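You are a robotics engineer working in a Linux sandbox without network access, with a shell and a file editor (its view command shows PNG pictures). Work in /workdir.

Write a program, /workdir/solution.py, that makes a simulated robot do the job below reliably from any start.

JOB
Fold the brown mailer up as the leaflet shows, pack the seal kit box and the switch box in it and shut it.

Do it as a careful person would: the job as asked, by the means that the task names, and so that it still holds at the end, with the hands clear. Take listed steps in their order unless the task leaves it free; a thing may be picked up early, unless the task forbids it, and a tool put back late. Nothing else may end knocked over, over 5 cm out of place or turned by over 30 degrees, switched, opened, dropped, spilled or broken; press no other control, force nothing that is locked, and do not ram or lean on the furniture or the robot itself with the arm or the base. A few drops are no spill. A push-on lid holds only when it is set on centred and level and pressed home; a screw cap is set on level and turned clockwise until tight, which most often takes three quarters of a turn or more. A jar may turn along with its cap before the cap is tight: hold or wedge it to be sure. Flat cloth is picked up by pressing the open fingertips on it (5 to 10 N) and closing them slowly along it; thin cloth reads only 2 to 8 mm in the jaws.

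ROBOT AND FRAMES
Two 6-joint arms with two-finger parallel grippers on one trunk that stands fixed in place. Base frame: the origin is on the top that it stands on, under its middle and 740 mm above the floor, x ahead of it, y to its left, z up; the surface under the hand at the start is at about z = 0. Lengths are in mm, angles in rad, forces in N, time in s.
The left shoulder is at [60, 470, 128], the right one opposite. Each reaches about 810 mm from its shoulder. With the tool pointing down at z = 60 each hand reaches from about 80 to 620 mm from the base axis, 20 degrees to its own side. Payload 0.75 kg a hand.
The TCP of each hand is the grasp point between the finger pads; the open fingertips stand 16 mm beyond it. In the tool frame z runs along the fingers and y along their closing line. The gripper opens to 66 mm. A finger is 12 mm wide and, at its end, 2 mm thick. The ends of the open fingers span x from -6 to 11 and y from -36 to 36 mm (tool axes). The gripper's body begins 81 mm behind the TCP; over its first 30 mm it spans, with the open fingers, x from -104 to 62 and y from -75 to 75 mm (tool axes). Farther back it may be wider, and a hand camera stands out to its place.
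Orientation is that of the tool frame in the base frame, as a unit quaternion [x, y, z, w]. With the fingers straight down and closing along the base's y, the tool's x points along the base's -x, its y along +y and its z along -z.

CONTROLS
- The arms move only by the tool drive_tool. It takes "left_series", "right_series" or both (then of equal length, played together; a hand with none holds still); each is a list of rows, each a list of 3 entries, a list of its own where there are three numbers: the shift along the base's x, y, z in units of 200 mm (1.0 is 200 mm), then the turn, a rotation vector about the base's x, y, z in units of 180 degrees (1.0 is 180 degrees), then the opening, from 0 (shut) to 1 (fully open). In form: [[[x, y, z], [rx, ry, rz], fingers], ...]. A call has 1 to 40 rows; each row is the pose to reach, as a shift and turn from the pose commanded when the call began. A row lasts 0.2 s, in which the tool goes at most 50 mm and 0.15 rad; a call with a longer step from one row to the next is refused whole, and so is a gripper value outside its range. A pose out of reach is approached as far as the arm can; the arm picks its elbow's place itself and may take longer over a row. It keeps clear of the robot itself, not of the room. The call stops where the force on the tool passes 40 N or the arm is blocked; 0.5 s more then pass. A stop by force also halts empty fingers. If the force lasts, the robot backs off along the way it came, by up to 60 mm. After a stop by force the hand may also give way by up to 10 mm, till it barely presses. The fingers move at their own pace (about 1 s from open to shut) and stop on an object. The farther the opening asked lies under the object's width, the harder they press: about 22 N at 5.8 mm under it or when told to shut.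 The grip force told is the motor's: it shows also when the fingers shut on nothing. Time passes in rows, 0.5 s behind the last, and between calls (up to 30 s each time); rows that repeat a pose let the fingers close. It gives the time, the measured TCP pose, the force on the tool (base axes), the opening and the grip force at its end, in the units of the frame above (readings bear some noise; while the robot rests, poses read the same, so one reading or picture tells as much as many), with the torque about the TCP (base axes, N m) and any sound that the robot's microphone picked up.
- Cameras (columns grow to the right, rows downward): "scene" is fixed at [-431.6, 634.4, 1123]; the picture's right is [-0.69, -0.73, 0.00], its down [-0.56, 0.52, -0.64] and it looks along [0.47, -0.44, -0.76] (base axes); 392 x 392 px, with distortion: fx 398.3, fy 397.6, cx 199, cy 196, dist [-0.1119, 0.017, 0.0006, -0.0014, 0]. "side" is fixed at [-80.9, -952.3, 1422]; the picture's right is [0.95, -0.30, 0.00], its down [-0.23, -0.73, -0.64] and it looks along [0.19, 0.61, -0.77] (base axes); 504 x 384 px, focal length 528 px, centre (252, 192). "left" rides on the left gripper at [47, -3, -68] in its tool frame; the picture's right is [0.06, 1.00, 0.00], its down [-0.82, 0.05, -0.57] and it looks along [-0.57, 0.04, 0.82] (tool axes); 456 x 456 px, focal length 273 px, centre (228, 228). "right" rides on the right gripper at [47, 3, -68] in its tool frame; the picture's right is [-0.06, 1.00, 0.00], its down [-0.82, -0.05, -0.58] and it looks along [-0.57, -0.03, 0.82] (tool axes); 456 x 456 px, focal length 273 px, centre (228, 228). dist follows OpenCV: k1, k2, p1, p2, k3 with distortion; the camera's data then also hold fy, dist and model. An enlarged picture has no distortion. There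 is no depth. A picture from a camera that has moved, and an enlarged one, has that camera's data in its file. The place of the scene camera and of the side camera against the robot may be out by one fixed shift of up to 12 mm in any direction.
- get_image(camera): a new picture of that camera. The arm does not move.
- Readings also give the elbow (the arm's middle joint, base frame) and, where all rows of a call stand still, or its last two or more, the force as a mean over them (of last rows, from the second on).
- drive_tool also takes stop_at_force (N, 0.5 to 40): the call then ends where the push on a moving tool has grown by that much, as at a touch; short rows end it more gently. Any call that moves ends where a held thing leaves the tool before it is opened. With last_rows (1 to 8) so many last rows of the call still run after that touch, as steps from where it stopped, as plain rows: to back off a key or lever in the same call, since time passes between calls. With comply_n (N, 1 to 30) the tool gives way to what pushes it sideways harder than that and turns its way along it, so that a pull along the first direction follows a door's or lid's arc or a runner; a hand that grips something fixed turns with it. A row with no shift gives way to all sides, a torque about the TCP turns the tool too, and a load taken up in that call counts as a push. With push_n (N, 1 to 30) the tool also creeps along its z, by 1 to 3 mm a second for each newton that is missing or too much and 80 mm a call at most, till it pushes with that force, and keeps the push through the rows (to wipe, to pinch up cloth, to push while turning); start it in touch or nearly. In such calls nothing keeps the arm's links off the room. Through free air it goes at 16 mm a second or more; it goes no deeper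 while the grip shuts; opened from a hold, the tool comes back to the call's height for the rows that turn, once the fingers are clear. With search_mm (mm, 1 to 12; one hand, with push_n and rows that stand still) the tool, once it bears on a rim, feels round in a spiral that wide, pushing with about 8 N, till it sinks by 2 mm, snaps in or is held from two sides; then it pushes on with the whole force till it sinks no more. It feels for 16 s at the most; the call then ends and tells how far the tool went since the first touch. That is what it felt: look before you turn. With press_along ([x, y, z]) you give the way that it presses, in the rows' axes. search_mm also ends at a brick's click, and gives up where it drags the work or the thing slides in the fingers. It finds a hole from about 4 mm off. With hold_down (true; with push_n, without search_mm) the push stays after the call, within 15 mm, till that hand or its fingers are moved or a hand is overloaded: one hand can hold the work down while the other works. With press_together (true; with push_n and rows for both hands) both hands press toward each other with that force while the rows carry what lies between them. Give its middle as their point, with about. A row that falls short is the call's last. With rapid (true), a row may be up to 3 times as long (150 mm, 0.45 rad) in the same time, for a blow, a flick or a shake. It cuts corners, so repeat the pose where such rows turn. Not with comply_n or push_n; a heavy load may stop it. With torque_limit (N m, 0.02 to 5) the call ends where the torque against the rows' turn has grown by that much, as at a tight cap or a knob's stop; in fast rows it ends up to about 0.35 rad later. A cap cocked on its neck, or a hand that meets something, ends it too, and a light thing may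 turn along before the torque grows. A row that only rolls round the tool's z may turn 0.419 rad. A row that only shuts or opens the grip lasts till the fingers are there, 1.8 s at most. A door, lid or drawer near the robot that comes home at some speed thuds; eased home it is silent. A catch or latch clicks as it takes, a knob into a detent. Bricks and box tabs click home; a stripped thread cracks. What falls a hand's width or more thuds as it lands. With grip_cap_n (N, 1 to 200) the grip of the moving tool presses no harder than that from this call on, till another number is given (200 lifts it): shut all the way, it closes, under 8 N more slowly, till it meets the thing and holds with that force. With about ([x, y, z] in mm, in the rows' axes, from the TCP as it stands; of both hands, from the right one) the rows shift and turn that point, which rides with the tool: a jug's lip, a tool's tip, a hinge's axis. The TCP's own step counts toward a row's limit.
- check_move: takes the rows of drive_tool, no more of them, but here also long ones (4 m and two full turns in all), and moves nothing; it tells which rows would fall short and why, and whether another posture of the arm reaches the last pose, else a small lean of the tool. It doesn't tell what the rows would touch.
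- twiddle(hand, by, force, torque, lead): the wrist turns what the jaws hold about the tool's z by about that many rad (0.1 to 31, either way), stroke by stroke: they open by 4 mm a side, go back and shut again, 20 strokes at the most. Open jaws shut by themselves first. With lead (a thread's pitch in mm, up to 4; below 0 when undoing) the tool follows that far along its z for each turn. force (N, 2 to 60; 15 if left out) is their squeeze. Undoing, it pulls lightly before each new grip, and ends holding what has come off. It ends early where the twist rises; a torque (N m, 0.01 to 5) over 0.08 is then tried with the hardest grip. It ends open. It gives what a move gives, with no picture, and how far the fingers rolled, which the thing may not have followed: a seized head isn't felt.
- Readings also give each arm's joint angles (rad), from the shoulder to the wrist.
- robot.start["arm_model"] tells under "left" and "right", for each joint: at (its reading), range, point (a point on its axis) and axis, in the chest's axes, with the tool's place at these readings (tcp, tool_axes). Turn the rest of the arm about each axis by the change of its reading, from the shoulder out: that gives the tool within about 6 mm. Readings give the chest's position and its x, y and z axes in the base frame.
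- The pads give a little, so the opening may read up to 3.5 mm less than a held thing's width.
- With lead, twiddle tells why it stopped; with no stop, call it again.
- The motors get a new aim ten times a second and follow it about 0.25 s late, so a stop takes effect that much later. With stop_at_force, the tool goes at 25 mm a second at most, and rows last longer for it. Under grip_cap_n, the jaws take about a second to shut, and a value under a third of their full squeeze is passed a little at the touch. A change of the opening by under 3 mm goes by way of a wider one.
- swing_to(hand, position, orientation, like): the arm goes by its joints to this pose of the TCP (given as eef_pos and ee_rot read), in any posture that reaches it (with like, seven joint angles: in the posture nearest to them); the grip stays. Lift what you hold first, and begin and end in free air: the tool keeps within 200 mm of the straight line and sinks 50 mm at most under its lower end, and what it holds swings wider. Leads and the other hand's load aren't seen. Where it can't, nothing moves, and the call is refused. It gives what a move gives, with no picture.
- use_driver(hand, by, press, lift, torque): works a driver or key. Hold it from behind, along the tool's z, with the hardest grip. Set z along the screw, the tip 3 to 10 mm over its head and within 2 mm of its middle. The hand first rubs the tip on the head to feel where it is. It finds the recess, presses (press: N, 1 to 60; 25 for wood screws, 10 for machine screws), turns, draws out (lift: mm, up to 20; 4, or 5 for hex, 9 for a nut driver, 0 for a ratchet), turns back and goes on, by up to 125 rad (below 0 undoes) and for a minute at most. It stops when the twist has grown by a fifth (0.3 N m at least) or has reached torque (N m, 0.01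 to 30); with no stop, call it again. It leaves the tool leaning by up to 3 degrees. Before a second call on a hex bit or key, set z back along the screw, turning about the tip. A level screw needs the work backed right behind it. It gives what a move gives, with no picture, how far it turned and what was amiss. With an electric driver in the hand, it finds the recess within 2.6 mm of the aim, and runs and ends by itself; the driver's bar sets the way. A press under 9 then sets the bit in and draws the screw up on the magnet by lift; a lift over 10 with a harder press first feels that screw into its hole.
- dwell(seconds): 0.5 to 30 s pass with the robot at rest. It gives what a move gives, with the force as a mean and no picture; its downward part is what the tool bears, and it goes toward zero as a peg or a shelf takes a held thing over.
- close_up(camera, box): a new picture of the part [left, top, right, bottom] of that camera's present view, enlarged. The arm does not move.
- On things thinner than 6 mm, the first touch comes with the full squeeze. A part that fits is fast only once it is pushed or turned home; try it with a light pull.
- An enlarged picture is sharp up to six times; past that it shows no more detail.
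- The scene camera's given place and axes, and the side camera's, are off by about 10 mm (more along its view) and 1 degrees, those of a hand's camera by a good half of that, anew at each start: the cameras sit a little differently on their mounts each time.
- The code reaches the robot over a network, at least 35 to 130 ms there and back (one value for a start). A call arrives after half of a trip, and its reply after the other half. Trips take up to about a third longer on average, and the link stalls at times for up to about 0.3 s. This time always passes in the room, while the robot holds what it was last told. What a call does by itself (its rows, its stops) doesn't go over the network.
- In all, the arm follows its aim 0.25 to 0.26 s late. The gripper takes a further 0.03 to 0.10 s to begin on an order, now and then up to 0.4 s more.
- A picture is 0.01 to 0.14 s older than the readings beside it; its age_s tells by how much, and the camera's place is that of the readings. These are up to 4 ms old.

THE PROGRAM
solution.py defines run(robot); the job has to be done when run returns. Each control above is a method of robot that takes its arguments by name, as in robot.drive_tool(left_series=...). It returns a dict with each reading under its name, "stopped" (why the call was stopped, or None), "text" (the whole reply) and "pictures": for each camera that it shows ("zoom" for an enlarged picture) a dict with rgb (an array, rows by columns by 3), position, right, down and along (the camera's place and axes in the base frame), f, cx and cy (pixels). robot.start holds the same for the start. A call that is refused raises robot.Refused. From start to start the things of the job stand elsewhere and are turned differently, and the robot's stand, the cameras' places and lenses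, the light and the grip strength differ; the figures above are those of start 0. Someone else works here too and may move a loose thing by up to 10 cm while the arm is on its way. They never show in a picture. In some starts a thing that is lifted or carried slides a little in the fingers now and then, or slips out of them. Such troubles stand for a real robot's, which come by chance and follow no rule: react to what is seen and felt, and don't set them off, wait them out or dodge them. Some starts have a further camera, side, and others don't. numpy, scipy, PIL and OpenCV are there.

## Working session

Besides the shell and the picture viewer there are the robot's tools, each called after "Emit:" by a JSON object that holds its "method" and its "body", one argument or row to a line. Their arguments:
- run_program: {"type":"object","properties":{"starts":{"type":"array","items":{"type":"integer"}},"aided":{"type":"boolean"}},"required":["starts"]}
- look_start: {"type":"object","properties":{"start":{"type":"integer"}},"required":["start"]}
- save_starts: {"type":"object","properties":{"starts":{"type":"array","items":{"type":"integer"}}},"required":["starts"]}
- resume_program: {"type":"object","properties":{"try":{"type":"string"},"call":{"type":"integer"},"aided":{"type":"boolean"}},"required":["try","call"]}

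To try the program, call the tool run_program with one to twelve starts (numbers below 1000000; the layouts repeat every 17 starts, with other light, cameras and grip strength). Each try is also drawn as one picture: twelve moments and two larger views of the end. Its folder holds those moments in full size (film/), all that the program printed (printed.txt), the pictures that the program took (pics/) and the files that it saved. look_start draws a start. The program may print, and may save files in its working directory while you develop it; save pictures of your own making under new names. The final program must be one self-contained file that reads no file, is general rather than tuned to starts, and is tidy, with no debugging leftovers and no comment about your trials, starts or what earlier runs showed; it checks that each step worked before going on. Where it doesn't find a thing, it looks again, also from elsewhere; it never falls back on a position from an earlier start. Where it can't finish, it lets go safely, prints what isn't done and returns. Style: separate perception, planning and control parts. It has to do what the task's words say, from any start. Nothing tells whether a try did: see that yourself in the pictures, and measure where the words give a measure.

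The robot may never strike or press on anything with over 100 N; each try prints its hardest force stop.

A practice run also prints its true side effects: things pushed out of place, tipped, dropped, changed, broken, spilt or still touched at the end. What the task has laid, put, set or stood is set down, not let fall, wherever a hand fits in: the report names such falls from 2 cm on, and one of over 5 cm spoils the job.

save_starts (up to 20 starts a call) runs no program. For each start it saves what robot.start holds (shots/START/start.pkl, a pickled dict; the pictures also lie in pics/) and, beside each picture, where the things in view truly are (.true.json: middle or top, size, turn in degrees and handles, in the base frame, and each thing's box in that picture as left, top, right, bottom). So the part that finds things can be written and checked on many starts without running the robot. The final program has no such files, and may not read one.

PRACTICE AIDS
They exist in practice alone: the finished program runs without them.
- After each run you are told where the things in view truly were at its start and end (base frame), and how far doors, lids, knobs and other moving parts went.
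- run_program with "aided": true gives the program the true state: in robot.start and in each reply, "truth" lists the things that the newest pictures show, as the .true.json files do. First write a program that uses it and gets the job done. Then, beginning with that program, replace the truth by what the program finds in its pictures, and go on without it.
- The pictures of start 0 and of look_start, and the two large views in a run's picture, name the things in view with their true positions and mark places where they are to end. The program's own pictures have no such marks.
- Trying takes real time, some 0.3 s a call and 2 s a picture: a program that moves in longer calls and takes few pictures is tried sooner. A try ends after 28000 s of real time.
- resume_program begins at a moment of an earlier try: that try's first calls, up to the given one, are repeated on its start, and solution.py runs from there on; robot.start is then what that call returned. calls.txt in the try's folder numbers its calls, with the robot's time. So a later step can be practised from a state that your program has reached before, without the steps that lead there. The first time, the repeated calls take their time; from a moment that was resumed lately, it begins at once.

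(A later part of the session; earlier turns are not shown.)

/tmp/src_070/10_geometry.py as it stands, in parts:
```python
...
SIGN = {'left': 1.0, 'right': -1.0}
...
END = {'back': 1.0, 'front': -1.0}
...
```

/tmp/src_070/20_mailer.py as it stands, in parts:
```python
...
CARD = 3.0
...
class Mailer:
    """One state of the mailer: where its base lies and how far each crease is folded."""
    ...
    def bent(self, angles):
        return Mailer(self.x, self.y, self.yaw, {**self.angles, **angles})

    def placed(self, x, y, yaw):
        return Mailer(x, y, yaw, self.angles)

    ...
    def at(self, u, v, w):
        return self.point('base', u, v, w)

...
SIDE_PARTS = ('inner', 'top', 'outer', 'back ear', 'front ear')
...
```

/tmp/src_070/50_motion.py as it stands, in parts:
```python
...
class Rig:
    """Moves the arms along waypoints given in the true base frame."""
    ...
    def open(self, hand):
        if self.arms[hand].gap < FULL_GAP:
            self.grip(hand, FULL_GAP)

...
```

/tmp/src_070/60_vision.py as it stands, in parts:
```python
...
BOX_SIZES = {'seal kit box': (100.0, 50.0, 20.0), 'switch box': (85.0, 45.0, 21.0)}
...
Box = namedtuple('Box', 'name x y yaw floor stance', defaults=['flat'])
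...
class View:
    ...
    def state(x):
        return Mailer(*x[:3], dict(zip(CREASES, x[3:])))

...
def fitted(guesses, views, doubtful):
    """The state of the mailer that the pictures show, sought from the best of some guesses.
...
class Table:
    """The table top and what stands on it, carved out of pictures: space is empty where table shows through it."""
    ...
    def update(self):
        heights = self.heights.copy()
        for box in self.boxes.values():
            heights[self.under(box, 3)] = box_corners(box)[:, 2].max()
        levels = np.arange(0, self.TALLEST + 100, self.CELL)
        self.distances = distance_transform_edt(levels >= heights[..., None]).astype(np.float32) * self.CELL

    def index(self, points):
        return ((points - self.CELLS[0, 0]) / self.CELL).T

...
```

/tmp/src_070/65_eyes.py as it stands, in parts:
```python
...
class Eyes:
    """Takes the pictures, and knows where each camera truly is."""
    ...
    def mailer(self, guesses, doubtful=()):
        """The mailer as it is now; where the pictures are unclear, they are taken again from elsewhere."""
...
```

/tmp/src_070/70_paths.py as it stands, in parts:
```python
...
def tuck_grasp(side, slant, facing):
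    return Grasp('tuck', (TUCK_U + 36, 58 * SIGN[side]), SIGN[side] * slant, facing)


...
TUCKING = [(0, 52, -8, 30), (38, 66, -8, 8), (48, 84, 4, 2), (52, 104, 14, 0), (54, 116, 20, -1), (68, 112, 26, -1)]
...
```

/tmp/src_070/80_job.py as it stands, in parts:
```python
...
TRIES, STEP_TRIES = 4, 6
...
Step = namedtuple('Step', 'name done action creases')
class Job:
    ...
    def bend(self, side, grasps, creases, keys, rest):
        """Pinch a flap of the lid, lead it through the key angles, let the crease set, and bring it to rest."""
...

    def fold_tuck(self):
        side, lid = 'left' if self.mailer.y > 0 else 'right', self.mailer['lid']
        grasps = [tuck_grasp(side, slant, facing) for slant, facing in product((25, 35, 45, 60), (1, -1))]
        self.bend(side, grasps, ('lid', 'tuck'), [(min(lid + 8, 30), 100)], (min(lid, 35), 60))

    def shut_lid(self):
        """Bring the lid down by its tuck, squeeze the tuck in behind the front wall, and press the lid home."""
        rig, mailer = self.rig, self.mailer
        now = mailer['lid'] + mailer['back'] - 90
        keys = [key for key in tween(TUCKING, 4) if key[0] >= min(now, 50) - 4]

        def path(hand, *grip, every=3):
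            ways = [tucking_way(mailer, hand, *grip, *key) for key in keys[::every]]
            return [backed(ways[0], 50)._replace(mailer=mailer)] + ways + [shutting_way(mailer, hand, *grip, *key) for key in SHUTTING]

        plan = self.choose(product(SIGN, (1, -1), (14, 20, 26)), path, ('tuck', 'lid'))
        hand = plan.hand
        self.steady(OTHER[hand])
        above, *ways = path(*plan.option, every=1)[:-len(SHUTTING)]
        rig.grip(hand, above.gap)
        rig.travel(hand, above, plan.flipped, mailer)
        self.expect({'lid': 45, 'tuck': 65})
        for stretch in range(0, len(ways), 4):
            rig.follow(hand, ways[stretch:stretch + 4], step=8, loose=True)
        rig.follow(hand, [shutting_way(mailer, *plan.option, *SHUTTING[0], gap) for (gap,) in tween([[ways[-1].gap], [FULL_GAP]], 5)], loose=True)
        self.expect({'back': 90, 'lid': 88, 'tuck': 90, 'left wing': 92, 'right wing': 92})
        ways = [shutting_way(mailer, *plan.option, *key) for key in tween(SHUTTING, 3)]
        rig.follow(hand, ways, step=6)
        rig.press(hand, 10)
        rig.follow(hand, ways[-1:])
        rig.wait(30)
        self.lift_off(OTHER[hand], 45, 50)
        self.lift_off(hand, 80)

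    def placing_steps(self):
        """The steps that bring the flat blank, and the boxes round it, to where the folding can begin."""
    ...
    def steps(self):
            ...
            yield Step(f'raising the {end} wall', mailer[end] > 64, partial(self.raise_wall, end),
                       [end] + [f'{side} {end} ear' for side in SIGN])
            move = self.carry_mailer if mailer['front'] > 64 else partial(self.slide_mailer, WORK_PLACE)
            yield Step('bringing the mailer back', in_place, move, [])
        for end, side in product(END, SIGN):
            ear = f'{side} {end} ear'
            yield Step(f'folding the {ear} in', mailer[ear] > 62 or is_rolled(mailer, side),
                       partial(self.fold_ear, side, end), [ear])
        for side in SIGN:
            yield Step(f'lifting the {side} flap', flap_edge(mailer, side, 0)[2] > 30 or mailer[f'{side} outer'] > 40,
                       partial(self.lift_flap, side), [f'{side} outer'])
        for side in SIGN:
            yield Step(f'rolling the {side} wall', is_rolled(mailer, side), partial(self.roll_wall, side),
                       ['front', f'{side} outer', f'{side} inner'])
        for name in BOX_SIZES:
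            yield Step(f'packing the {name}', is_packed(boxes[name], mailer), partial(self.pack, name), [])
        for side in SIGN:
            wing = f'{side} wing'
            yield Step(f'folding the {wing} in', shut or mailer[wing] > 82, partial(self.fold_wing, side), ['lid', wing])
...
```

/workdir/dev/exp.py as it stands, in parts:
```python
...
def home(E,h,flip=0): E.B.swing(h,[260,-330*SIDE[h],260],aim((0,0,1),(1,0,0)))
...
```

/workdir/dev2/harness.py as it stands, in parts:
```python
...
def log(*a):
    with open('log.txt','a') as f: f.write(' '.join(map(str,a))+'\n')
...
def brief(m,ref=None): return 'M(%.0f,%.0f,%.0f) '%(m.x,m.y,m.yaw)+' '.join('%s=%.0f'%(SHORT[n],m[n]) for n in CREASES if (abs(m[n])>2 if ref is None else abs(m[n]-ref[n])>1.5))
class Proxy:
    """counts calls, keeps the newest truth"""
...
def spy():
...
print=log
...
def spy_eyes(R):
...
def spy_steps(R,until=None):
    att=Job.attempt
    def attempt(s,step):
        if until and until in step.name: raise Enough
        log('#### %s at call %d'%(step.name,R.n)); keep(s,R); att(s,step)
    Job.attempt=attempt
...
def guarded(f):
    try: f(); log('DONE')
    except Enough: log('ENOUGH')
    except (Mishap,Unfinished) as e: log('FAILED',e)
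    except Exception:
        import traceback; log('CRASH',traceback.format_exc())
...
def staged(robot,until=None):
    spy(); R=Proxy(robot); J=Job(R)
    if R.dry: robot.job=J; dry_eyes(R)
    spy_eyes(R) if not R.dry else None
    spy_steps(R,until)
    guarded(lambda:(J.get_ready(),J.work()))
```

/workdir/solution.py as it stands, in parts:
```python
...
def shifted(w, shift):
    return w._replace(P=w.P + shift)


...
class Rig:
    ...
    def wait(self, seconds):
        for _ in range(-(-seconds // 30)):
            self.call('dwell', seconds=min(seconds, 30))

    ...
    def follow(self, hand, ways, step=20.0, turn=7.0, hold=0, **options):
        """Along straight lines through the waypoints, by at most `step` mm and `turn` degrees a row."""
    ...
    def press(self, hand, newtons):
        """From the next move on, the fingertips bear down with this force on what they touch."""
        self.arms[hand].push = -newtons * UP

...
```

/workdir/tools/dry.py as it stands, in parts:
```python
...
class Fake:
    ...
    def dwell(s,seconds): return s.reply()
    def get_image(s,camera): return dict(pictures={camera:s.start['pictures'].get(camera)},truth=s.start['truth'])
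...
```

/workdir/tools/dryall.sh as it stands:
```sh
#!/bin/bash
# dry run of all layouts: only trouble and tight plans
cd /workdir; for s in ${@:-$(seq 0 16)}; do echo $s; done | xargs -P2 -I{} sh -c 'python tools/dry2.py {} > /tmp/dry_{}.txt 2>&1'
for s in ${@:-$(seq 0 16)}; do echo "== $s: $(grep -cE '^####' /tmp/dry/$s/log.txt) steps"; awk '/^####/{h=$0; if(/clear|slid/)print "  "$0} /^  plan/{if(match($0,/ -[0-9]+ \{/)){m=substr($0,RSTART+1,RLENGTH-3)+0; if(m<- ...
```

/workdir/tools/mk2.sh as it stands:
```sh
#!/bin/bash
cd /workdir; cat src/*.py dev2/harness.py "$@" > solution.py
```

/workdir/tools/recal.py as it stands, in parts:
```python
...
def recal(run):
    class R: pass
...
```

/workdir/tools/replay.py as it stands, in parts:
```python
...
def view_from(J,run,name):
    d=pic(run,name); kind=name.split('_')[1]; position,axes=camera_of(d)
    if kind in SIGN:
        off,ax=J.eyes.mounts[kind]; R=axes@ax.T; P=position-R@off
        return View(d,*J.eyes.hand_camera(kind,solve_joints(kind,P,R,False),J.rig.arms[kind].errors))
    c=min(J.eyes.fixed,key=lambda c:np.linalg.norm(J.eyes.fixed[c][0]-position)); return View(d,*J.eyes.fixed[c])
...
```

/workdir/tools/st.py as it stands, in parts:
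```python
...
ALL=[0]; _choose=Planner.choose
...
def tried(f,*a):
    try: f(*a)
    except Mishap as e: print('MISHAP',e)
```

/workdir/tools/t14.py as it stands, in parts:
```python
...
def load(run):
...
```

```bash
cd /workdir; export OMP_NUM_THREADS=1; cat > /tmp/mkst.py <<'EOF'
exec(open('/workdir/tools/recal.py').read())
run='072_start131486'; J=recal(run)
ang={'back':90,'front':89,'left wing':91,'right wing':91,**{f'{s} {p}':90 for s in SIGN for p in SIDE_PARTS},**{f'{s} {e} ear':90 for s in SIGN for e in END}}
m=fitted([Mailer(275,4,3).bent({**ang,'lid':8,'tuck':0})],[view_from(J,run,k) for k in '858_left 862_right 863_zoom 864_zoom'.split()],['lid','tuck']); print(brief(m))
t=J.planner.table
B={n:tuple(Box(n,*m.at(4,v,0)[:2],m.yaw,CARD)) for n,v in zip(BOX_SIZES,(30,-30))}
pickle.dump(dict(errors={h:a.errors for h,a in J.rig.arms.items()},eyes={k:v for k,v in vars(J.eyes).items() if k in('whole','fixed','mounts')},mailer=state(m),table=(t.top,t.heights,B)),open('/workdir/dev2/s131486.pkl','wb'))
EOF
python /tmp/mkst.py
cat > dev2/x10.py <<'EOF'
def run(robot):
    spy(); d=pickle.load(open('/workdir/dev2/s131486.pkl','rb')); R=Proxy(robot); R.n=800
    R.start=R.dwell(seconds=0.5); R.get_image(camera='side'); J=Job.__new__(Job); J.rig=Rig(R); J.planner=J.rig.planner; J.guesses=[]; J.cramped=False; J.tries=Counter(); J.mailer=Mailer(*d['mailer'])
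    for h,a in J.rig.arms.items(): a.errors=d['errors'][h]
    J.eyes=Eyes.__new__(Eyes); vars(J.eyes).update(d['eyes'],rig=J.rig,planner=J.planner)
    t=J.planner.table=Table.__new__(Table); t.top,t.heights,b=d['table']; t.boxes={k:Box(*v) for k,v in b.items()}; t.update()
    spy_eyes(R); global STEP_TRIES,keep; STEP_TRIES=NT; keep=lambda *a:None
    spy_steps(R); guarded(J.work)
NT=1
EOF
tools/mk2.sh dev2/x10.py
python - <<'EOF'
import glob,re
for f in sorted(glob.glob('/workdir/runs/0[4-6]*/log.txt')):
    s=open(f).read()
    for m in re.finditer(r'  look M\(([^)]*)\)([^|]*)\|[^\n]*\n#### shutting.*?\n  plan ([^\]]*\]).*?  look M\(([^)]*)\)([^|]*)\|',s,re.S):
        print(f.split('/')[3],m[1],'->',m[4],m[3][2],re.findall(r'tu=\S+',m[2]+m[5]),end=' | ')
EOF
```

```text
M(273,5,4) ba=89 li=5 tu=-17 fr=87 lw=90 lbe=90 lfe=90 lo=90 lt=90 li=90 rw=90 rbe=90 rfe=90 ro=90 rt=90 ri=90
047_start4 282,-4,-1 -> 297,-4,2 r ['tu=60', 'tu=37'] | 049_start19 285,-2,-2 -> 285,-4,-2 r ['tu=58', 'tu=132'] | 049_start20 275,3,-1 -> 275,1,-2 r ['tu=47', 'tu=84'] | 049_start24 283,6,-1 -> 287,11,-3 l ['tu=54', 'tu=126'] | 052_start34 279,0,-1 -> 279,-2,-1 r ['tu=60', 'tu=132'] | 052_start38 274,-1,-0 -> 273,-2,-0 r ['tu=60', 'tu=126'] | 052_start39 275,4,2 -> 274,5,2 l ['tu=59', 'tu=102'] | 052_start40 270,3,-8 -> 269,1,-9 r ['tu=60', 'tu=83'] | 052_start43 280,4,-0 -> 280,7,-0 l ['tu=60', 'tu=133'] | 052_start44 279,-1,-1 -> 279,-3,-0 r ['tu=60', 'tu=84'] | 052_start45 278,1,-2 -> 277,-1,-3 r ['tu=60', 'tu=132'] | 052_start47 275,1,-1 -> 274,-3,-0 r ['tu=59', 'tu=84'] | 052_start50 275,-1,0 -> 275,2,-0 l ['tu=59', 'tu=83'] | 054_start34 274,3,0 -> 273,6,-0 l ['tu=60', 'tu=120'] | 054_start36 276,-1,3 -> 275,2,3 l ['tu=60', 'tu=126'] | 054_start37 271,4,1 -> 272,6,1 l ['tu=61', 'tu=126']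 | 054_start40 270,-2,-3 -> 269,-4,-3 r ['tu=59', 'tu=83'] | 054_start41 272,0,2 -> 270,0,2 l ['tu=60', 'tu=126'] | 054_start42 277,0,0 -> 276,2,0 l ['tu=59', 'tu=83'] | 054_start46 274,-0,2 -> 274,1,2 l ['tu=60', 'tu=82'] | 054_start49 279,3,-2 -> 279,2,-2 r ['tu=60', 'tu=84'] | 066_start204 278,-1,-1 -> 277,-2,-1 r ['tu=60', 'tu=132'] | 066_start205 272,2,-1 -> 271,6,-1 l ['tu=60', 'tu=84'] | 066_start206 281,0,-1 -> 281,-2,-1 r ['tu=59', 'tu=83'] | 066_start207 278,3,1 -> 277,4,1 l ['tu=59', 'tu=98'] | 
```

Emit:
{"method": "resume_program", "body": {
  "try": "072_start131486",
  "call": 800,
  "aided": true
}}

```text
start 131486: the program ran to its end; ended at 1637 s after 62 calls; force stops 0; side effects: none; picture: runs/074_start131486/film.png
truly, at the start (base frame, mm): brown mailer middle [133.0, 65.0, 2.0], turned -83.0 degrees; seal kit box middle [520.0, -277.0, 10.0], turned 65.0 degrees; brown mailer inside top [137.0, 65.0, 3.0], turned -83.0 degrees; switch box middle [172.0, -226.0, 11.0], turned 140.0 degrees; brown mailer lid middle [321.0, 88.0, 2.0], turned to 0.0 degrees (shut 90.0, open 0.0); brown mailer tuck flap middle [410.0, 99.0, 2.0], turned to -0.0 degrees (shut 90.0, open 0.0); brown mailer right lid wing middle [335.0, -24.0, 2.0], turned to 0.0 degrees (shut 90.0, open 0.0); mailer leaflet middle [556.0, 91.0, 133.0], turned -102.0 degrees; brown mailer back wall middle [228.0, 76.0, 2.0], turned to -0.0 degrees (shut 90.0, open 0.0); brown mailer left lid wing middle [308.0, 199.0, 2.0], turned to 0.0 degrees (shut 90.0, open 0.0); brown mailer right back ear middle [241.0, -46.0, 2.0], turned to 0.0 degrees (shut 90.0, open 0.0); brown mailer left back ear middle [211.0, 198.0, 2.0], turned to 0.0 degrees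 (shut 90.0, open 0.0); brown mailer right outer wall middle [149.0, -67.0, 2.0], turned to 0.0 degrees (shut 90.0, open 0.0); brown mailer right wall top middle [153.0, -104.0, 2.0], turned to 0.0 degrees (shut 90.0, open 0.0); brown mailer left outer wall middle [117.0, 196.0, 2.0], turned to 0.0 degrees (shut 90.0, open 0.0); brown mailer right inner wall middle [158.0, -141.0, 2.0], turned to 0.0 degrees (shut 90.0, open 0.0)
truly, at the end (base frame, mm): brown mailer middle [273.0, 3.0, 2.0], turned -87.0 degrees; seal kit box middle [281.0, 31.0, 13.0], turned 3.0 degrees; switch box middle [278.0, -28.0, 14.0], turned -177.0 degrees; brown mailer right wall top middle [279.0, -93.0, 70.0], turned to 81.9 degrees (shut 90.0, open 0.0); brown mailer left wall top middle [268.0, 98.0, 70.0], turned to 87.3 degrees (shut 90.0, open 0.0); brown mailer right lid wing middle [279.0, -84.0, 42.0], turned to 91.0 degrees (shut 90.0, open 0.0); brown mailer left lid wing middle [269.0, 89.0, 42.0], turned to 90.9 degrees (shut 90.0, open 0.0); brown mailer right front ear middle [243.0, -94.0, 35.0], turned to 89.5 degrees (shut 90.0, open 0.0); brown mailer right outer wall middle [279.0, -96.0, 36.0], turned to 89.6 degrees (shut 90.0, open 0.0); brown mailer left outer wall middle [268.0, 101.0, 36.0], turned to 89.6 degrees (shut 90.0, open 0.0); brown mailer right inner wall middle [278.0, -89.0, 37.0], turned to 97.5 degrees (shut 90.0, open 0.0); brown mailer left inner wall middle [268.0, 94.0, 36.0], turned to 92.1 degrees (shut 90.0, open 0.0); brown mailer lid middle [274.0, 3.0, 67.0], turned to 91.1 degrees (shut 90.0, open 0.0); brown mailer front wall middle [211.0, -1.0, 35.0], turned to 87.7 degrees (shut 90.0, open 0.0); brown mailer tuck flap middle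 [214.0, -1.0, 34.0], turned to 88.5 degrees (shut 90.0, open 0.0); brown mailer back wall middle [334.0, 6.0, 36.0], turned to 91.1 degrees (shut 90.0, open 0.0)
truly, parts that move: brown mailer lid turns from 90 (shut) to 0 (open) degrees: 0 at the start, -2.1 to 91.1 on the way, 91.1 at the end; brown mailer tuck flap turns from 90 (shut) to 0 (open) degrees: -0 at the start, -30.4 to 110.5 on the way, 88.5 at the end; brown mailer right lid wing turns from 90 (shut) to 0 (open) degrees: 0 at the start, 0 to 152.2 on the way, 91 at the end; brown mailer back wall turns from 90 (shut) to 0 (open) degrees: -0 at the start, -0 to 143.3 on the way, 91.1 at the end; brown mailer left lid wing turns from 90 (shut) to 0 (open) degrees: 0 at the start, -0.8 to 152.1 on the way, 90.9 at the end; brown mailer right back ear turns from 90 (shut) to 0 (open) degrees: 0 at the start, -5.8 to 129.1 on the way, 89.6 at the end; brown mailer left back ear turns from 90 (shut) to 0 (open) degrees: 0 at the start, -15.2 to 131 on the way, 89.6 at the end; brown mailer right outer wall turns from 90 (shut) to 0 (open) degrees: 0 at the start, -0.9 to 90.3 on the way, 89.6 at the end
```

```bash
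cd /workdir; d=$(ls -d runs/07[3-9]* | tail -1); echo $d; grep -v " sw " $d/log.txt | cut -c1-190; cp /tmp/solution_070.py solution.py
```

```text
runs/074_start131486
#### folding the tuck in at call 802
  plan ['right', 32, -1]  20 {} 0.1s
805 1496s dr r e1/0 F[ 0 -1 -1] g0.0/24 M(272,3,4) 
809 1501s dr r e1/0 F[1 1 3] g0.0/24 M(272,3,4) 
810 1502s dr r e1/1 F[ 0 1 19] g0.0/24 M(272,3,4) 
  plan ['left', Grasp(panel='tuck', point=(285.0, 58.0), slant=45.0, facing=1)]  -5 {'left wing': 0, 'left outer': 3, 'left top': 6, 'left front ear': 7, 'wrist': 8, 'left inner': 10} 0.4s
814 1506s dr l e2/0 F[ 1 -1 3] g29.9/0 M(272,3,4) 
815 1508s dr l e3/0 F[0 2 5] g1.8/33 M(272,3,4) 
816 1512s dr l e45/54 F[0 1 3] g1.9/33 M(273,3,3) li=12 tu=45
817 1515s dr l e1/1 F[-1 1 2] g1.9/33 M(273,3,3) li=14 tu=97
818 1533s dw M(274,3,3) 
819 1536s dr l e1/0 F[-1 0 0] g1.8/33 M(274,3,3) li=6 tu=58
820 1537s dr l e2/0 F[ 0 0 -3] g19.8/0 M(274,3,3) 
821 1539s dr l e1/0 F[ 1 -4 0] g19.8/0 M(274,3,3) 
822 1540s dr r e1/0 F[ 0 1 -3] g0.0/24 M(274,1,3) 
824 1546s dr l e2/0 F[ 0 -1 1] g66.1/0 M(274,1,3) 
825 1547s dw M(274,1,3) 
828 1552s dr r e1/0 F[0 0 1] g65.8/0 M(274,1,3) 
829 1553s dw M(274,1,3) 
  look M(274,3,3) ba=89 li=7 tu=60 fr=87 lw=90 lbe=90 lfe=90 lo=90 lt=90 li=90 rw=89 rbe=90 rfe=90 ro=90 rt=90 ri=90 | d(0.7,1.9,-0.1) rt=90/82 ri=90/98 share 0.84 9.0s
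#### shutting the lid at call 832
  plan ['left', 1, 14]  12 {'front': 13} 0.9s
  plan ['right', 32, -1]  19 {} 0.1s
833 1566s dr r e2/0 F[1 1 2] g0.2/26 M(274,1,3) 
837 1571s dr r e2/0 F[1 0 4] g0.2/26 M(274,1,3) 
838 1572s dr r e2/1 F[-1 0 17] g0.2/26 M(274,1,3) 
839 1574s dr l e2/0 F[-1 0 -1] g58.1/0 M(274,1,3) 
841 1578s dr l e3/0 F[ 5 -7 3] g54.4/0 M(274,1,3) li=14 tu=63
842 1581s dr l e4/1 F[ 5 -6 3] g54.4/0 M(274,1,3) li=22 tu=75
843 1583s dr l e5/1 F[ 2 -5 5] g57.3/1 M(273,1,3) li=37 tu=77
844 1584s dr l e5/1 F[ 2 -6 3] g51.8/2 M(273,1,3) li=46 tu=88
845 1586s dr l e6/1 F[ 0 -4 3] g45.4/2 M(274,1,3) li=50 tu=100
846 1588s dr l e5/1 F[-3 0 4] g42.8/1 M(274,1,3) li=60 tu=110
847 1589s dr l e5/1 F[-3 -1 3] g47.0/1 M(274,1,3) li=69 tu=107
848 1591s dr l e2/0 F[0 0 0] g65.7/0 M(274,1,3) tu=102
849 1594s dr l e5/1 F[-2 4 1] g66.1/1 M(274,1,3) li=87 tu=92
850 1594s dr l e2/1 F[ 1 -6 7] g66.1/1 M(274,1,3) li=91 tu=88
851 1625s dw M(274,2,3) 
852 1627s dr r e2/0 F[ 0 1 -2] g0.2/25 M(274,2,3) 
853 1628s dr l e1/0 F[ 0 0 -3] g65.4/0 M(273,3,3) 
855 1631s dw M(273,3,3) 
858 1636s dr r e1/0 F[-2 -3 -4] g66.1/0 M(273,3,3) 
859 1637s dw M(273,3,3) 
  look M(274,4,3) ba=90 li=93 tu=83 fr=87 lw=92 lbe=90 lfe=90 lo=90 lt=90 li=90 rw=92 rbe=90 rfe=90 ro=90 rt=90 ri=90 | d(0.6,1.8,0.0) tu=83/88 rt=90/82 ri=90/98 share 0.94 11.6s
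DONE
```

```bash
cd /workdir; export OMP_NUM_THREADS=1; cat > /tmp/e.py <<'EOF'
s=open('/workdir/src/80_job.py').read()
a=s.index('    def fold_tuck(self):'); b=s.index('    def shut_lid(self):')
s=s[:a]+'''    def bend_tuck(self, keys, rest):
        side = 'left' if self.mailer.y > 0 else 'right'
        grasps = [tuck_grasp(side, slant, facing) for slant, facing in product((25, 35, 45, 60), (1, -1))]
        self.bend(side, grasps, ('lid', 'tuck'), keys, rest)

    def fold_tuck(self):
        lid = self.mailer['lid']
        self.bend_tuck([(min(lid + 8, 30), 100)], (min(lid, 35), 60))

    def reopen_lid(self):
        """Bend back a lid that has come down with its tuck outside: the tuck only folds in against the lid's spring."""
        self.bend_tuck([(30, 55), (-24, 70)], (10, 45))

'''+s[b:]
s=s.replace('''        for side in SIGN:
            wing = f'{side} wing'
''','''        yield Step('opening the lid again', shut or mailer['lid'] < 38 or mailer['tuck'] > 65, self.reopen_lid, ['lid', 'tuck'])
        for side in SIGN:
            wing = f'{side} wing'
''')
open('/workdir/src/80_job.py','w').write(s)
EOF
python /tmp/e.py; diff -r src /tmp/src_070 | grep -c '^[<>]'
cat > /tmp/t.py <<'EOF'
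exec(open('/workdir/tools/st.py').read())
d=pickle.load(open('/workdir/dev2/s131486.pkl','rb'))
for place in ((289,6,-1.5),(297,-4,2),(275,3,3),(304,15,7)):
    J=load('066_start205',790); t=J.planner.table; t.top,t.heights,b=d['table']; t.update()
    J.mailer=J.mailer.placed(*place).bent({'lid':58,'tuck':38,'back':87}); ALL[0]=1; print(place); tried(J.reopen_lid)
EOF
timeout 100 python /tmp/t.py | cut -c1-220
cat >> dev2/x10.py <<'EOF'
NT=2
_shut=Job.shut_lid
def _first_fails(s):
    global TUCKING
    good=TUCKING; TUCKING=[(0,52,-8,30),(38,58,-8,30),(50,52,8,30),(68,40,26,30)]; Job.shut_lid=_shut
    try: _shut(s)
    finally: TUCKING=good
Job.shut_lid=_first_fails
EOF
```

```text
15
(289, 6, -1.5)
    -5 ('right', 32, 1) flip {'right wing': -3, 'lid': 2, 'tuck': 7}
    20 ('left', Grasp(panel='tuck', point=(285.0, 58.0), slant=25.0, facing=-1)) flip {}
(297, -4, 2)
    -5 ('left', 32, 1)  {'left wing': -3, 'lid': 2, 'tuck': 7}
    20 ('right', Grasp(panel='tuck', point=(285.0, -58.0), slant=-25.0, facing=1)) flip {}
(275, 3, 3)
    -5 ('right', 32, 1) flip {'right wing': -3, 'lid': 2, 'tuck': 7}
    19 ('left', Grasp(panel='tuck', point=(285.0, 58.0), slant=25.0, facing=-1)) flip {}
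(304, 15, 7)
    -5 ('right', 32, 1)  {'right wing': -3, 'lid': 2, 'tuck': 7}
    19 ('left', Grasp(panel='tuck', point=(285.0, 58.0), slant=25.0, facing=-1)) flip {}
```

```bash
cd /workdir; tools/mk2.sh dev2/x10.py; python -c "import ast;ast.parse(open('solution.py').read())"
```

```text
(no output)
```

Emit:
{"method": "resume_program", "body": {
  "try": "072_start131486",
  "call": 800,
  "aided": true
}}

```text
start 131486: the program ran to its end; ended at 1798 s after 120 calls; force stops 0; side effects: none; picture: runs/075_start131486/film.png
truly, at the start (base frame, mm): brown mailer middle [133.0, 65.0, 2.0], turned -83.0 degrees; seal kit box middle [520.0, -277.0, 10.0], turned 65.0 degrees; brown mailer inside top [137.0, 65.0, 3.0], turned -83.0 degrees; switch box middle [172.0, -226.0, 11.0], turned 140.0 degrees; brown mailer lid middle [321.0, 88.0, 2.0], turned to 0.0 degrees (shut 90.0, open 0.0); brown mailer tuck flap middle [410.0, 99.0, 2.0], turned to -0.0 degrees (shut 90.0, open 0.0); brown mailer right lid wing middle [335.0, -24.0, 2.0], turned to 0.0 degrees (shut 90.0, open 0.0); mailer leaflet middle [556.0, 91.0, 133.0], turned -102.0 degrees; brown mailer back wall middle [228.0, 76.0, 2.0], turned to -0.0 degrees (shut 90.0, open 0.0); brown mailer left lid wing middle [308.0, 199.0, 2.0], turned to 0.0 degrees (shut 90.0, open 0.0); brown mailer right back ear middle [241.0, -46.0, 2.0], turned to 0.0 degrees (shut 90.0, open 0.0); brown mailer left back ear middle [211.0, 198.0, 2.0], turned to 0.0 degrees (shut 90.0, open 0.0); brown mailer right outer wall middle [149.0, -67.0, 2.0], turned to 0.0 degrees (shut 90.0, open 0.0); brown mailer right wall top middle [153.0, -104.0, 2.0], turned to 0.0 degrees (shut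 90.0, open 0.0); brown mailer left outer wall middle [117.0, 196.0, 2.0], turned to 0.0 degrees (shut 90.0, open 0.0); brown mailer right inner wall middle [158.0, -141.0, 2.0], turned to 0.0 degrees (shut 90.0, open 0.0)
truly, at the end (base frame, mm): brown mailer middle [274.0, 7.0, 2.0], turned -87.0 degrees; seal kit box middle [282.0, 36.0, 13.0], turned 3.0 degrees; switch box middle [279.0, -24.0, 14.0], turned -177.0 degrees; brown mailer right wall top middle [279.0, -88.0, 70.0], turned to 82.4 degrees (shut 90.0, open 0.0); brown mailer left wall top middle [269.0, 102.0, 70.0], turned to 87.1 degrees (shut 90.0, open 0.0); brown mailer right front ear middle [245.0, -89.0, 35.0], turned to 89.5 degrees (shut 90.0, open 0.0); brown mailer right lid wing middle [287.0, -79.0, 41.0], turned to 90.9 degrees (shut 90.0, open 0.0); brown mailer left lid wing middle [278.0, 94.0, 42.0], turned to 90.8 degrees (shut 90.0, open 0.0); brown mailer right outer wall middle [279.0, -91.0, 36.0], turned to 89.6 degrees (shut 90.0, open 0.0); brown mailer right inner wall middle [279.0, -84.0, 37.0], turned to 97.0 degrees (shut 90.0, open 0.0); brown mailer left outer wall middle [269.0, 106.0, 36.0], turned to 89.6 degrees (shut 90.0, open 0.0); brown mailer left front ear middle [235.0, 101.0, 35.0], turned to 89.5 degrees (shut 90.0, open 0.0); brown mailer left inner wall middle [270.0, 99.0, 36.0], turned to 92.3 degrees (shut 90.0, open 0.0); brown mailer lid middle [282.0, 8.0, 67.0], turned to 97.7 degrees (shut 90.0, open 0.0); brown mailer front wall middle [212.0, 4.0, 35.0], turned to 89.1 degrees (shut 90.0, open 0.0); brown mailer tuck flap middle [219.0, 5.0, 34.0], turned to 81.3 degrees (shut 90.0, open 0.0)
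truly, parts that move: brown mailer lid turns from 90 (shut) to 0 (open) degrees: 0 at the start, -14.7 to 97.7 on the way, 97.7 at the end; brown mailer tuck flap turns from 90 (shut) to 0 (open) degrees: -0 at the start, -16.7 to 103.8 on the way, 81.3 at the end; brown mailer right lid wing turns from 90 (shut) to 0 (open) degrees: 0 at the start, 0 to 91.1 on the way, 90.9 at the end; brown mailer back wall turns from 90 (shut) to 0 (open) degrees: -0 at the start, -0 to 91.1 on the way, 84.5 at the end; brown mailer left lid wing turns from 90 (shut) to 0 (open) degrees: 0 at the start, 0 to 91.4 on the way, 90.8 at the end; brown mailer right back ear turns from 90 (shut) to 0 (open) degrees: 0 at the start, 0 to 89.6 on the way, 89.5 at the end; brown mailer left back ear turns from 90 (shut) to 0 (open) degrees: 0 at the start, 0 to 89.5 on the way, 89.5 at the end; brown mailer right outer wall turns from 90 (shut) to 0 (open) degrees: 0 at the start, 0 to 90.3 on the way, 89.6 at the end
```

```bash
cd /workdir; cp /tmp/solution_070.py solution.py; d=$(ls -d runs/07[3-9]* | tail -1); echo $d; grep -v " sw \| dw " $d/log.txt | cut -c1-170 | tail -n +17
```

```text
runs/075_start131486
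  look M(275,5,3) ba=88 li=7 tu=60 fr=87 lw=90 lbe=90 lfe=90 lo=90 lt=90 li=90 rw=92 rbe=90 rfe=90 ro=90 rt=90 ri=90 | d(0.8,1.9,0.1) lbe=90/0 rbe=90/0 rt=90/82 ri=90/98 
#### shutting the lid at call 832
  plan ['left', 1, 14]  12 {'front': 12} 0.6s
  plan ['right', 32, -1]  20 {} 0.1s
833 1566s dr r e2/0 F[-1 -1 0] g0.2/26 M(274,3,3) 
837 1571s dr r e2/0 F[1 0 4] g0.2/26 M(274,3,3) 
838 1572s dr r e1/1 F[ 1 1 18] g0.2/26 M(274,3,3) 
839 1573s dr l e1/0 F[ 0 0 -2] g60.0/0 M(274,3,3) 
841 1578s dr l e3/0 F[ 6 -6 4] g63.8/0 M(274,3,3) li=13 tu=61
842 1580s dr l e4/0 F[ 4 -6 3] g63.8/0 M(274,3,3) li=20 tu=76
843 1582s dr l e3/0 F[ 4 -6 2] g64.0/1 M(274,3,3) li=32 tu=79
844 1584s dr l e2/0 F[ 2 -6 2] g64.1/0 M(274,3,3) li=43
845 1586s dr l e3/0 F[ 1 -2 4] g62.4/1 M(274,3,3) li=54 tu=74
846 1588s dr l e1/0 F[ 0 -1 3] g66.1/0 M(274,3,3) li=67
847 1590s dr l e8/1 F[-4 8 7] g66.1/0 M(274,3,3) li=85 tu=45
848 1591s dr l e6/1 F[ 0 -6 12] g66.1/0 M(274,3,3) tu=38
850 1623s dr r e2/0 F[-1 0 -3] g0.2/26 M(274,4,3) 
851 1625s dr l e1/0 F[-1 0 -3] g66.1/0 M(273,6,3) li=55 tu=48
856 1632s dr r e1/0 F[-2 -2 -2] g65.8/0 M(273,6,3) 
  look M(274,8,4) ba=90 li=57 tu=47 fr=87 lw=92 lbe=90 lfe=90 lo=90 lt=90 li=90 rw=92 rbe=90 rfe=90 ro=90 rt=90 ri=90 | d(0.8,1.6,0.3) lbe=90/0 rbe=90/0 rt=90/82 ri=90/98
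#### opening the lid again at call 860
  plan ['right', 32, -1]  -5 {'right wing': -3, 'lid': 3, 'tuck': 8} 0.1s
861 1647s dr r e2/0 F[-2 -2 -2] g0.0/24 M(273,6,3) 
865 1652s dr r e1/0 F[0 0 3] g0.0/24 M(273,6,3) 
866 1653s dr r e2/0 F[ 0 0 20] g0.0/25 M(273,6,3) 
  plan ['left', Grasp(panel='tuck', point=(285.0, 58.0), slant=35.0, facing=-1)] flip 7 {'joints': 9} 0.6s
872 1667s dr l e3/0 F[-1 2 -3] g30.2/0 M(273,6,3) 
873 1669s dr l e1/0 F[-1 2 1] g1.8/34 M(273,6,3) 
874 1673s dr l e3/1 F[-2 4 2] g1.8/33 M(274,6,3) ba=84 li=-14 tu=67
876 1694s dr l e2/0 F[ 2 -7 0] g1.8/33 M(273,6,3) li=19 tu=42
877 1696s dr l e1/0 F[0 1 0] g19.7/0 M(273,6,3) li=14 tu=46
878 1698s dr l e2/0 F[ 1 -5 0] g19.7/0 M(273,6,3) li=10 tu=49
879 1699s dr r e2/0 F[-1 0 -3] g0.0/24 M(273,6,3) 
882 1706s dr l e1/0 F[-1 -1 0] g66.1/0 M(273,6,3) 
886 1712s dr r e1/0 F[-1 -3 -3] g66.1/0 M(273,6,3) 
  look M(274,8,4) ba=84 li=10 tu=48 fr=87 lw=90 lbe=90 lfe=90 lo=90 lt=90 li=90 rw=91 rbe=90 rfe=90 ro=90 rt=90 ri=90 | d(0.6,2.0,0.1) lbe=90/0 rt=90/82 ri=90/97 share 0.
#### shutting the lid at call 890
  plan ['left', 1, 14]  8 {'front': 8} 1.0s
  plan ['right', 32, -1]  21 {} 0.1s
891 1727s dr r e3/0 F[0 0 1] g0.2/23 M(273,6,4) 
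895 1732s dr r e1/0 F[1 0 4] g0.2/24 M(273,6,3) 
896 1733s dr r e1/1 F[ 0 0 17] g0.2/24 M(273,6,3) 
897 1735s dr l e1/0 F[ 0 -1 0] g58.0/0 M(273,6,3) 
899 1739s dr l e1/0 F[ 6 -5 3] g54.8/0 M(273,6,3) li=22 tu=59
900 1742s dr l e2/0 F[ 4 -5 3] g54.8/0 M(273,6,3) li=37 tu=62
901 1744s dr l e3/0 F[ 3 -6 2] g57.0/0 M(273,6,3) li=48 tu=70
902 1746s dr l e4/1 F[ 1 -5 1] g52.9/1 M(273,6,3) li=55 tu=83
903 1747s dr l e6/1 F[ 0 -3 1] g46.8/1 M(273,6,3) li=59 tu=93
904 1749s dr l e5/1 F[-3 0 5] g42.9/1 M(274,6,3) li=68 tu=104
905 1750s dr l e5/1 F[-3 0 4] g47.0/1 M(274,6,3) li=78 tu=100
906 1752s dr l e2/0 F[ 1 -1 1] g65.4/0 M(275,6,3) tu=95
907 1755s dr l e5/1 F[-1 4 2] g65.7/1 M(275,6,3) li=94 tu=85
908 1756s dr l e1/1 F[ 1 -4 6] g65.7/0 M(275,6,3) li=98 tu=81
910 1788s dr r e2/0 F[-1 1 -2] g0.2/24 M(275,6,3) lbe=90
911 1789s dr l e2/0 F[ 0 1 -3] g65.5/0 M(274,7,3) 
916 1797s dr r e1/0 F[-2 -2 -2] g65.7/0 M(274,7,3) 
  look M(275,9,3) ba=83 li=100 tu=132 fr=88 lw=126 lbe=90 lfe=90 lo=90 lt=90 li=90 rw=90 rbe=90 rfe=90 ro=90 rt=90 ri=90 | d(0.6,1.9,0.1) tu=132/81 lw=126/91 rt=90/82 ri=
DONE
```

```bash
cd /workdir; rm -rf /tmp/src_075; cp -r src /tmp/src_075; python - <<'EOF'
import glob,re
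L=[];B=[]
for f in sorted(glob.glob('/workdir/runs/0[4-6]*/log.txt')):
    s=open(f).read()
    for m in re.finditer(r'  look M\([^)]*\) ba=(\d+)(?: li=(-?\d+))?[^\n]*\n#### (folding the \w+ wing|folding the tuck|shutting)',s):
        L.append((int(m[2] or 0),f.split('/')[3]))
        if m[3]=='shutting': B.append(int(m[1]))
print(len(L),sorted(L)[-6:],sorted(B))
s=open('/workdir/src/80_job.py').read()
old='''        rig.press(hand, 10)
        rig.follow(hand, ways[-1:])
        rig.wait(30)
'''
assert old in s
s=s.replace(old,'''        rig.press(hand, 10)
        rig.follow(hand, ways[-1:])
        if mailer['back'] < 85.5:
            rig.press(hand, 17)
            rig.follow(hand, [ways[-1], shifted(ways[-1], -15 * mailer.axes[:, 0])], step=3)
        rig.wait(30)
''').replace('''squeeze the tuck in behind the front wall, and press the lid home."""''','''squeeze the tuck in behind the front wall, and press the lid home.

        A back wall that leans out is drawn upright by the lid.
        """''')
open('/workdir/src/80_job.py','w').write(s)
EOF
tools/mk2.sh dev2/x10.py; python -c "import ast;ast.parse(open('solution.py').read())"
```

```text
104 [(7, '054_start46'), (7, '066_start204'), (7, '066_start205'), (8, '054_start37'), (8, '066_start205'), (56, '047_start4')] [88, 88, 88, 88, 89, 89, 89, 89, 89, 89, 89, 89, 89, 89, 89, 89, 90, 90, 90, 90, 90, 90, 90, 90, 90, 91]
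```

Emit:
{"method": "resume_program", "body": {
  "try": "072_start131486",
  "call": 800,
  "aided": false
}}

```text
start 131486: the program ran to its end; ended at 1800 s after 121 calls; force stops 0; side effects: none; picture: runs/076_start131486/film.png
truly, at the start (base frame, mm): brown mailer middle [133.0, 65.0, 2.0], turned -83.0 degrees; seal kit box middle [520.0, -277.0, 10.0], turned 65.0 degrees; brown mailer inside top [137.0, 65.0, 3.0], turned -83.0 degrees; switch box middle [172.0, -226.0, 11.0], turned 140.0 degrees; brown mailer lid middle [321.0, 88.0, 2.0], turned to 0.0 degrees (shut 90.0, open 0.0); brown mailer tuck flap middle [410.0, 99.0, 2.0], turned to -0.0 degrees (shut 90.0, open 0.0); brown mailer right lid wing middle [335.0, -24.0, 2.0], turned to 0.0 degrees (shut 90.0, open 0.0); mailer leaflet middle [556.0, 91.0, 133.0], turned -102.0 degrees; brown mailer back wall middle [228.0, 76.0, 2.0], turned to -0.0 degrees (shut 90.0, open 0.0); brown mailer left lid wing middle [308.0, 199.0, 2.0], turned to 0.0 degrees (shut 90.0, open 0.0); brown mailer right back ear middle [241.0, -46.0, 2.0], turned to 0.0 degrees (shut 90.0, open 0.0); brown mailer left back ear middle [211.0, 198.0, 2.0], turned to 0.0 degrees (shut 90.0, open 0.0); brown mailer right outer wall middle [149.0, -67.0, 2.0], turned to 0.0 degrees (shut 90.0, open 0.0); brown mailer right wall top middle [153.0, -104.0, 2.0], turned to 0.0 degrees (shut 90.0, open 0.0); brown mailer left outer wall middle [117.0, 196.0, 2.0], turned to 0.0 degrees (shut 90.0, open 0.0); brown mailer right inner wall middle [158.0, -141.0, 2.0], turned to 0.0 degrees (shut 90.0, open 0.0)
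truly, at the end (base frame, mm): brown mailer middle [276.0, 6.0, 2.0], turned -88.0 degrees; seal kit box middle [284.0, 34.0, 13.0], turned 2.0 degrees; switch box middle [280.0, -25.0, 14.0], turned -178.0 degrees; brown mailer right wall top middle [279.0, -89.0, 70.0], turned to 82.3 degrees (shut 90.0, open 0.0); brown mailer left wall top middle [272.0, 101.0, 70.0], turned to 86.9 degrees (shut 90.0, open 0.0); brown mailer right lid wing middle [282.0, -81.0, 42.0], turned to 90.9 degrees (shut 90.0, open 0.0); brown mailer right front ear middle [245.0, -91.0, 35.0], turned to 89.5 degrees (shut 90.0, open 0.0); brown mailer right outer wall middle [279.0, -93.0, 36.0], turned to 89.6 degrees (shut 90.0, open 0.0); brown mailer left lid wing middle [276.0, 92.0, 42.0], turned to 90.8 degrees (shut 90.0, open 0.0); brown mailer right inner wall middle [279.0, -86.0, 37.0], turned to 97.0 degrees (shut 90.0, open 0.0); brown mailer left outer wall middle [272.0, 104.0, 36.0], turned to 89.6 degrees (shut 90.0, open 0.0); brown mailer left front ear middle [238.0, 100.0, 35.0], turned to 89.5 degrees (shut 90.0, open 0.0); brown mailer left inner wall middle [272.0, 97.0, 36.0], turned to 92.4 degrees (shut 90.0, open 0.0); brown mailer lid middle [279.0, 6.0, 67.0], turned to 93.5 degrees (shut 90.0, open 0.0); brown mailer front wall middle [214.0, 4.0, 35.0], turned to 89.2 degrees (shut 90.0, open 0.0); brown mailer tuck flap middle [218.0, 4.0, 34.0], turned to 85.9 degrees (shut 90.0, open 0.0)
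truly, parts that move: brown mailer lid turns from 90 (shut) to 0 (open) degrees: 0 at the start, -15.6 to 97.8 on the way, 93.5 at the end; brown mailer tuck flap turns from 90 (shut) to 0 (open) degrees: -0 at the start, -16.1 to 106 on the way, 85.9 at the end; brown mailer right lid wing turns from 90 (shut) to 0 (open) degrees: 0 at the start, 0 to 91.1 on the way, 90.9 at the end; brown mailer back wall turns from 90 (shut) to 0 (open) degrees: -0 at the start, -0 to 91.1 on the way, 88.7 at the end; brown mailer left lid wing turns from 90 (shut) to 0 (open) degrees: 0 at the start, 0 to 91.4 on the way, 90.8 at the end; brown mailer right back ear turns from 90 (shut) to 0 (open) degrees: 0 at the start, 0 to 89.7 on the way, 89.5 at the end; brown mailer left back ear turns from 90 (shut) to 0 (open) degrees: 0 at the start, 0 to 89.5 on the way, 89.5 at the end; brown mailer right outer wall turns from 90 (shut) to 0 (open) degrees: 0 at the start, 0 to 90.2 on the way, 89.6 at the end
```

```bash
cd /workdir; cp /tmp/solution_070.py solution.py; d=$(ls -d runs/07[3-9]* | tail -1); echo $d; grep "^####\|look\|DONE\|FAIL\|CRASH\|MISHAP" $d/log.txt | cut -c1-110; tail -16 $d/log.txt | grep " dr " | cut -c1-100
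```

```text
runs/076_start131486
#### folding the tuck in at call 802
  look M(275,5,3) ba=88 li=8 tu=60 fr=87 lw=90 lbe=90 lfe=90 lo=90 lt=90 li=90 rw=90 rbe=90 rfe=90 ro=90 rt=90
#### shutting the lid at call 832
  look M(274,8,3) ba=89 li=57 tu=46 fr=89 lw=92 lbe=90 lfe=90 lo=90 lt=90 li=90 rw=92 rbe=90 rfe=90 ro=90 rt=9
#### opening the lid again at call 860
  look M(274,9,3) ba=84 li=10 tu=48 fr=87 lw=91 lbe=90 lfe=90 lo=90 lt=90 li=90 rw=90 rbe=90 rfe=90 ro=90 rt=9
#### shutting the lid at call 890
  look M(276,8,2) ba=87 li=95 tu=133 fr=88 lw=132 lbe=90 lfe=90 lo=90 lt=90 li=90 rw=92 rbe=90 rfe=90 ro=90 rt
DONE
904 1748s dr l e7/1 F[-2 -5 3] g41.1/1
905 1750s dr l e5/1 F[-2 -1 4] g47.1/1
906 1752s dr l e2/0 F[0 0 1] g65.4/0
907 1754s dr l e4/1 F[-1 4 1] g65.4/0
908 1755s dr l e2/0 F[ 2 -3 6] g65.8/1
909 1757s dr l e4/1 F[ 4 -5 4] g66.1/2
911 1789s dr r e1/0 F[ 0 0 -4] g0.0/26
912 1790s dr l e2/0 F[ 0 0 -3] g65.3/0
917 1798s dr r e1/0 F[-2 -3 -2] g65.8/0
```

```bash
cd /workdir; export OMP_NUM_THREADS=1; cat > /tmp/trace.py <<'EOF'
import hashlib
_H=hashlib.md5(); _rc=Rig.call
def _traced(s,control,hands=(),loose=False,**kw):
    _H.update(repr((control,kw)).encode()); return _rc(s,control,hands,loose,**kw)
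Rig.call=_traced
def run(robot):
    staged(robot); log('HASH',_H.hexdigest())
EOF
for v in /tmp/src_070 src; do cat $v/*.py dev2/harness.py /tmp/trace.py > solution.py; echo $v; timeout 200 tools/dryall.sh 0 2 8 14 | grep "==\|DONE\|HASH\|FAIL\|CRASH" | tr '\n' ' '; echo; done
cat src/*.py > solution.py; diff /tmp/solution_070.py solution.py
python - <<'EOF'
import ast,re,collections
s=open('/workdir/solution.py').read(); t=ast.parse(s); exec(compile(s,'s','exec'),{})
w=collections.Counter(re.findall(r'\w+',s))
print('unused:',[n.name for n in ast.walk(t) if isinstance(n,(ast.FunctionDef,ast.ClassDef)) and w[n.name]<2])
print('leftovers:',re.findall(r'(?<![.\w])(?<!def )open\(|pickle|truth|/workdir|TODO|debug',s), len(s.splitlines()),'lines')
EOF
python - <<'EOF'
from PIL import Image
import glob
F=sorted(glob.glob('/workdir/runs/072_*/film.png'))+['/workdir/runs/076_start131486/film.png']
im=Image.new('RGB',(1500,900))
for i,f in enumerate(F): im.paste(Image.open(f).crop((120,600,520,1000)).resize((300,300)),(i%5*300,i//5*300))
im.save('/workdir/view/a.png'); print([f.split('/')[3] for f in F])
EOF
```

```text
/tmp/src_070
== 0: 19 steps   DONE   HASH 6d3c4c7b37fe8eea5e186bef67f0ccb6 == 2: 19 steps   DONE   HASH 2a1d7b19fdeb13bcd75cd87f368690a9 == 8: 18 steps   DONE   HASH f06998ff5aa0b579433d5e7dfba2c105 == 14: 20 steps   DONE   HASH bcc4ada284d152536993c141e1a7d951 
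src
== 0: 19 steps   DONE   HASH 6d3c4c7b37fe8eea5e186bef67f0ccb6 == 2: 19 steps   DONE   HASH 2a1d7b19fdeb13bcd75cd87f368690a9 == 8: 18 steps   DONE   HASH f06998ff5aa0b579433d5e7dfba2c105 == 14: 20 steps   DONE   HASH bcc4ada284d152536993c141e1a7d951 
2339,2340c2339,2340
<     def fold_tuck(self):
<         side, lid = 'left' if self.mailer.y > 0 else 'right', self.mailer['lid']
---
>     def bend_tuck(self, keys, rest):
>         side = 'left' if self.mailer.y > 0 else 'right'
2342c2342,2350
<         self.bend(side, grasps, ('lid', 'tuck'), [(min(lid + 8, 30), 100)], (min(lid, 35), 60))
---
>         self.bend(side, grasps, ('lid', 'tuck'), keys, rest)
> 
>     def fold_tuck(self):
>         lid = self.mailer['lid']
>         self.bend_tuck([(min(lid + 8, 30), 100)], (min(lid, 35), 60))
> 
>     def reopen_lid(self):
>         """Bend back a lid that has come down with its tuck outside: the tuck only folds in against the lid's spring."""
>         self.bend_tuck([(30, 55), (-24, 70)], (10, 45))
2345c2353,2356
<         """Bring the lid down by its tuck, squeeze the tuck in behind the front wall, and press the lid home."""
---
>         """Bring the lid down by its tuck, squeeze the tuck in behind the front wall, and press the lid home.
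> 
>         A back wall that leans out is drawn upright by the lid.
>         """
2368a2380,2382
>         if mailer['back'] < 85.5:
>             rig.press(hand, 17)
>             rig.follow(hand, [ways[-1], shifted(ways[-1], -15 * mailer.axes[:, 0])], step=3)
2415a2430
>         yield Step('opening the lid again', shut or mailer['lid'] < 38 or mailer['tuck'] > 65, self.reopen_lid, ['lid', 'tuck'])
unused: ['run', '__getitem__']
leftovers: [] 2445 lines
['072_start124823', '072_start131486', '072_start174877', '072_start195724', '072_start23032', '072_start429325', '072_start467517', '072_start601507', '072_start785208', '072_start817140', '072_start873768', '072_start912889', '076_start131486']
```

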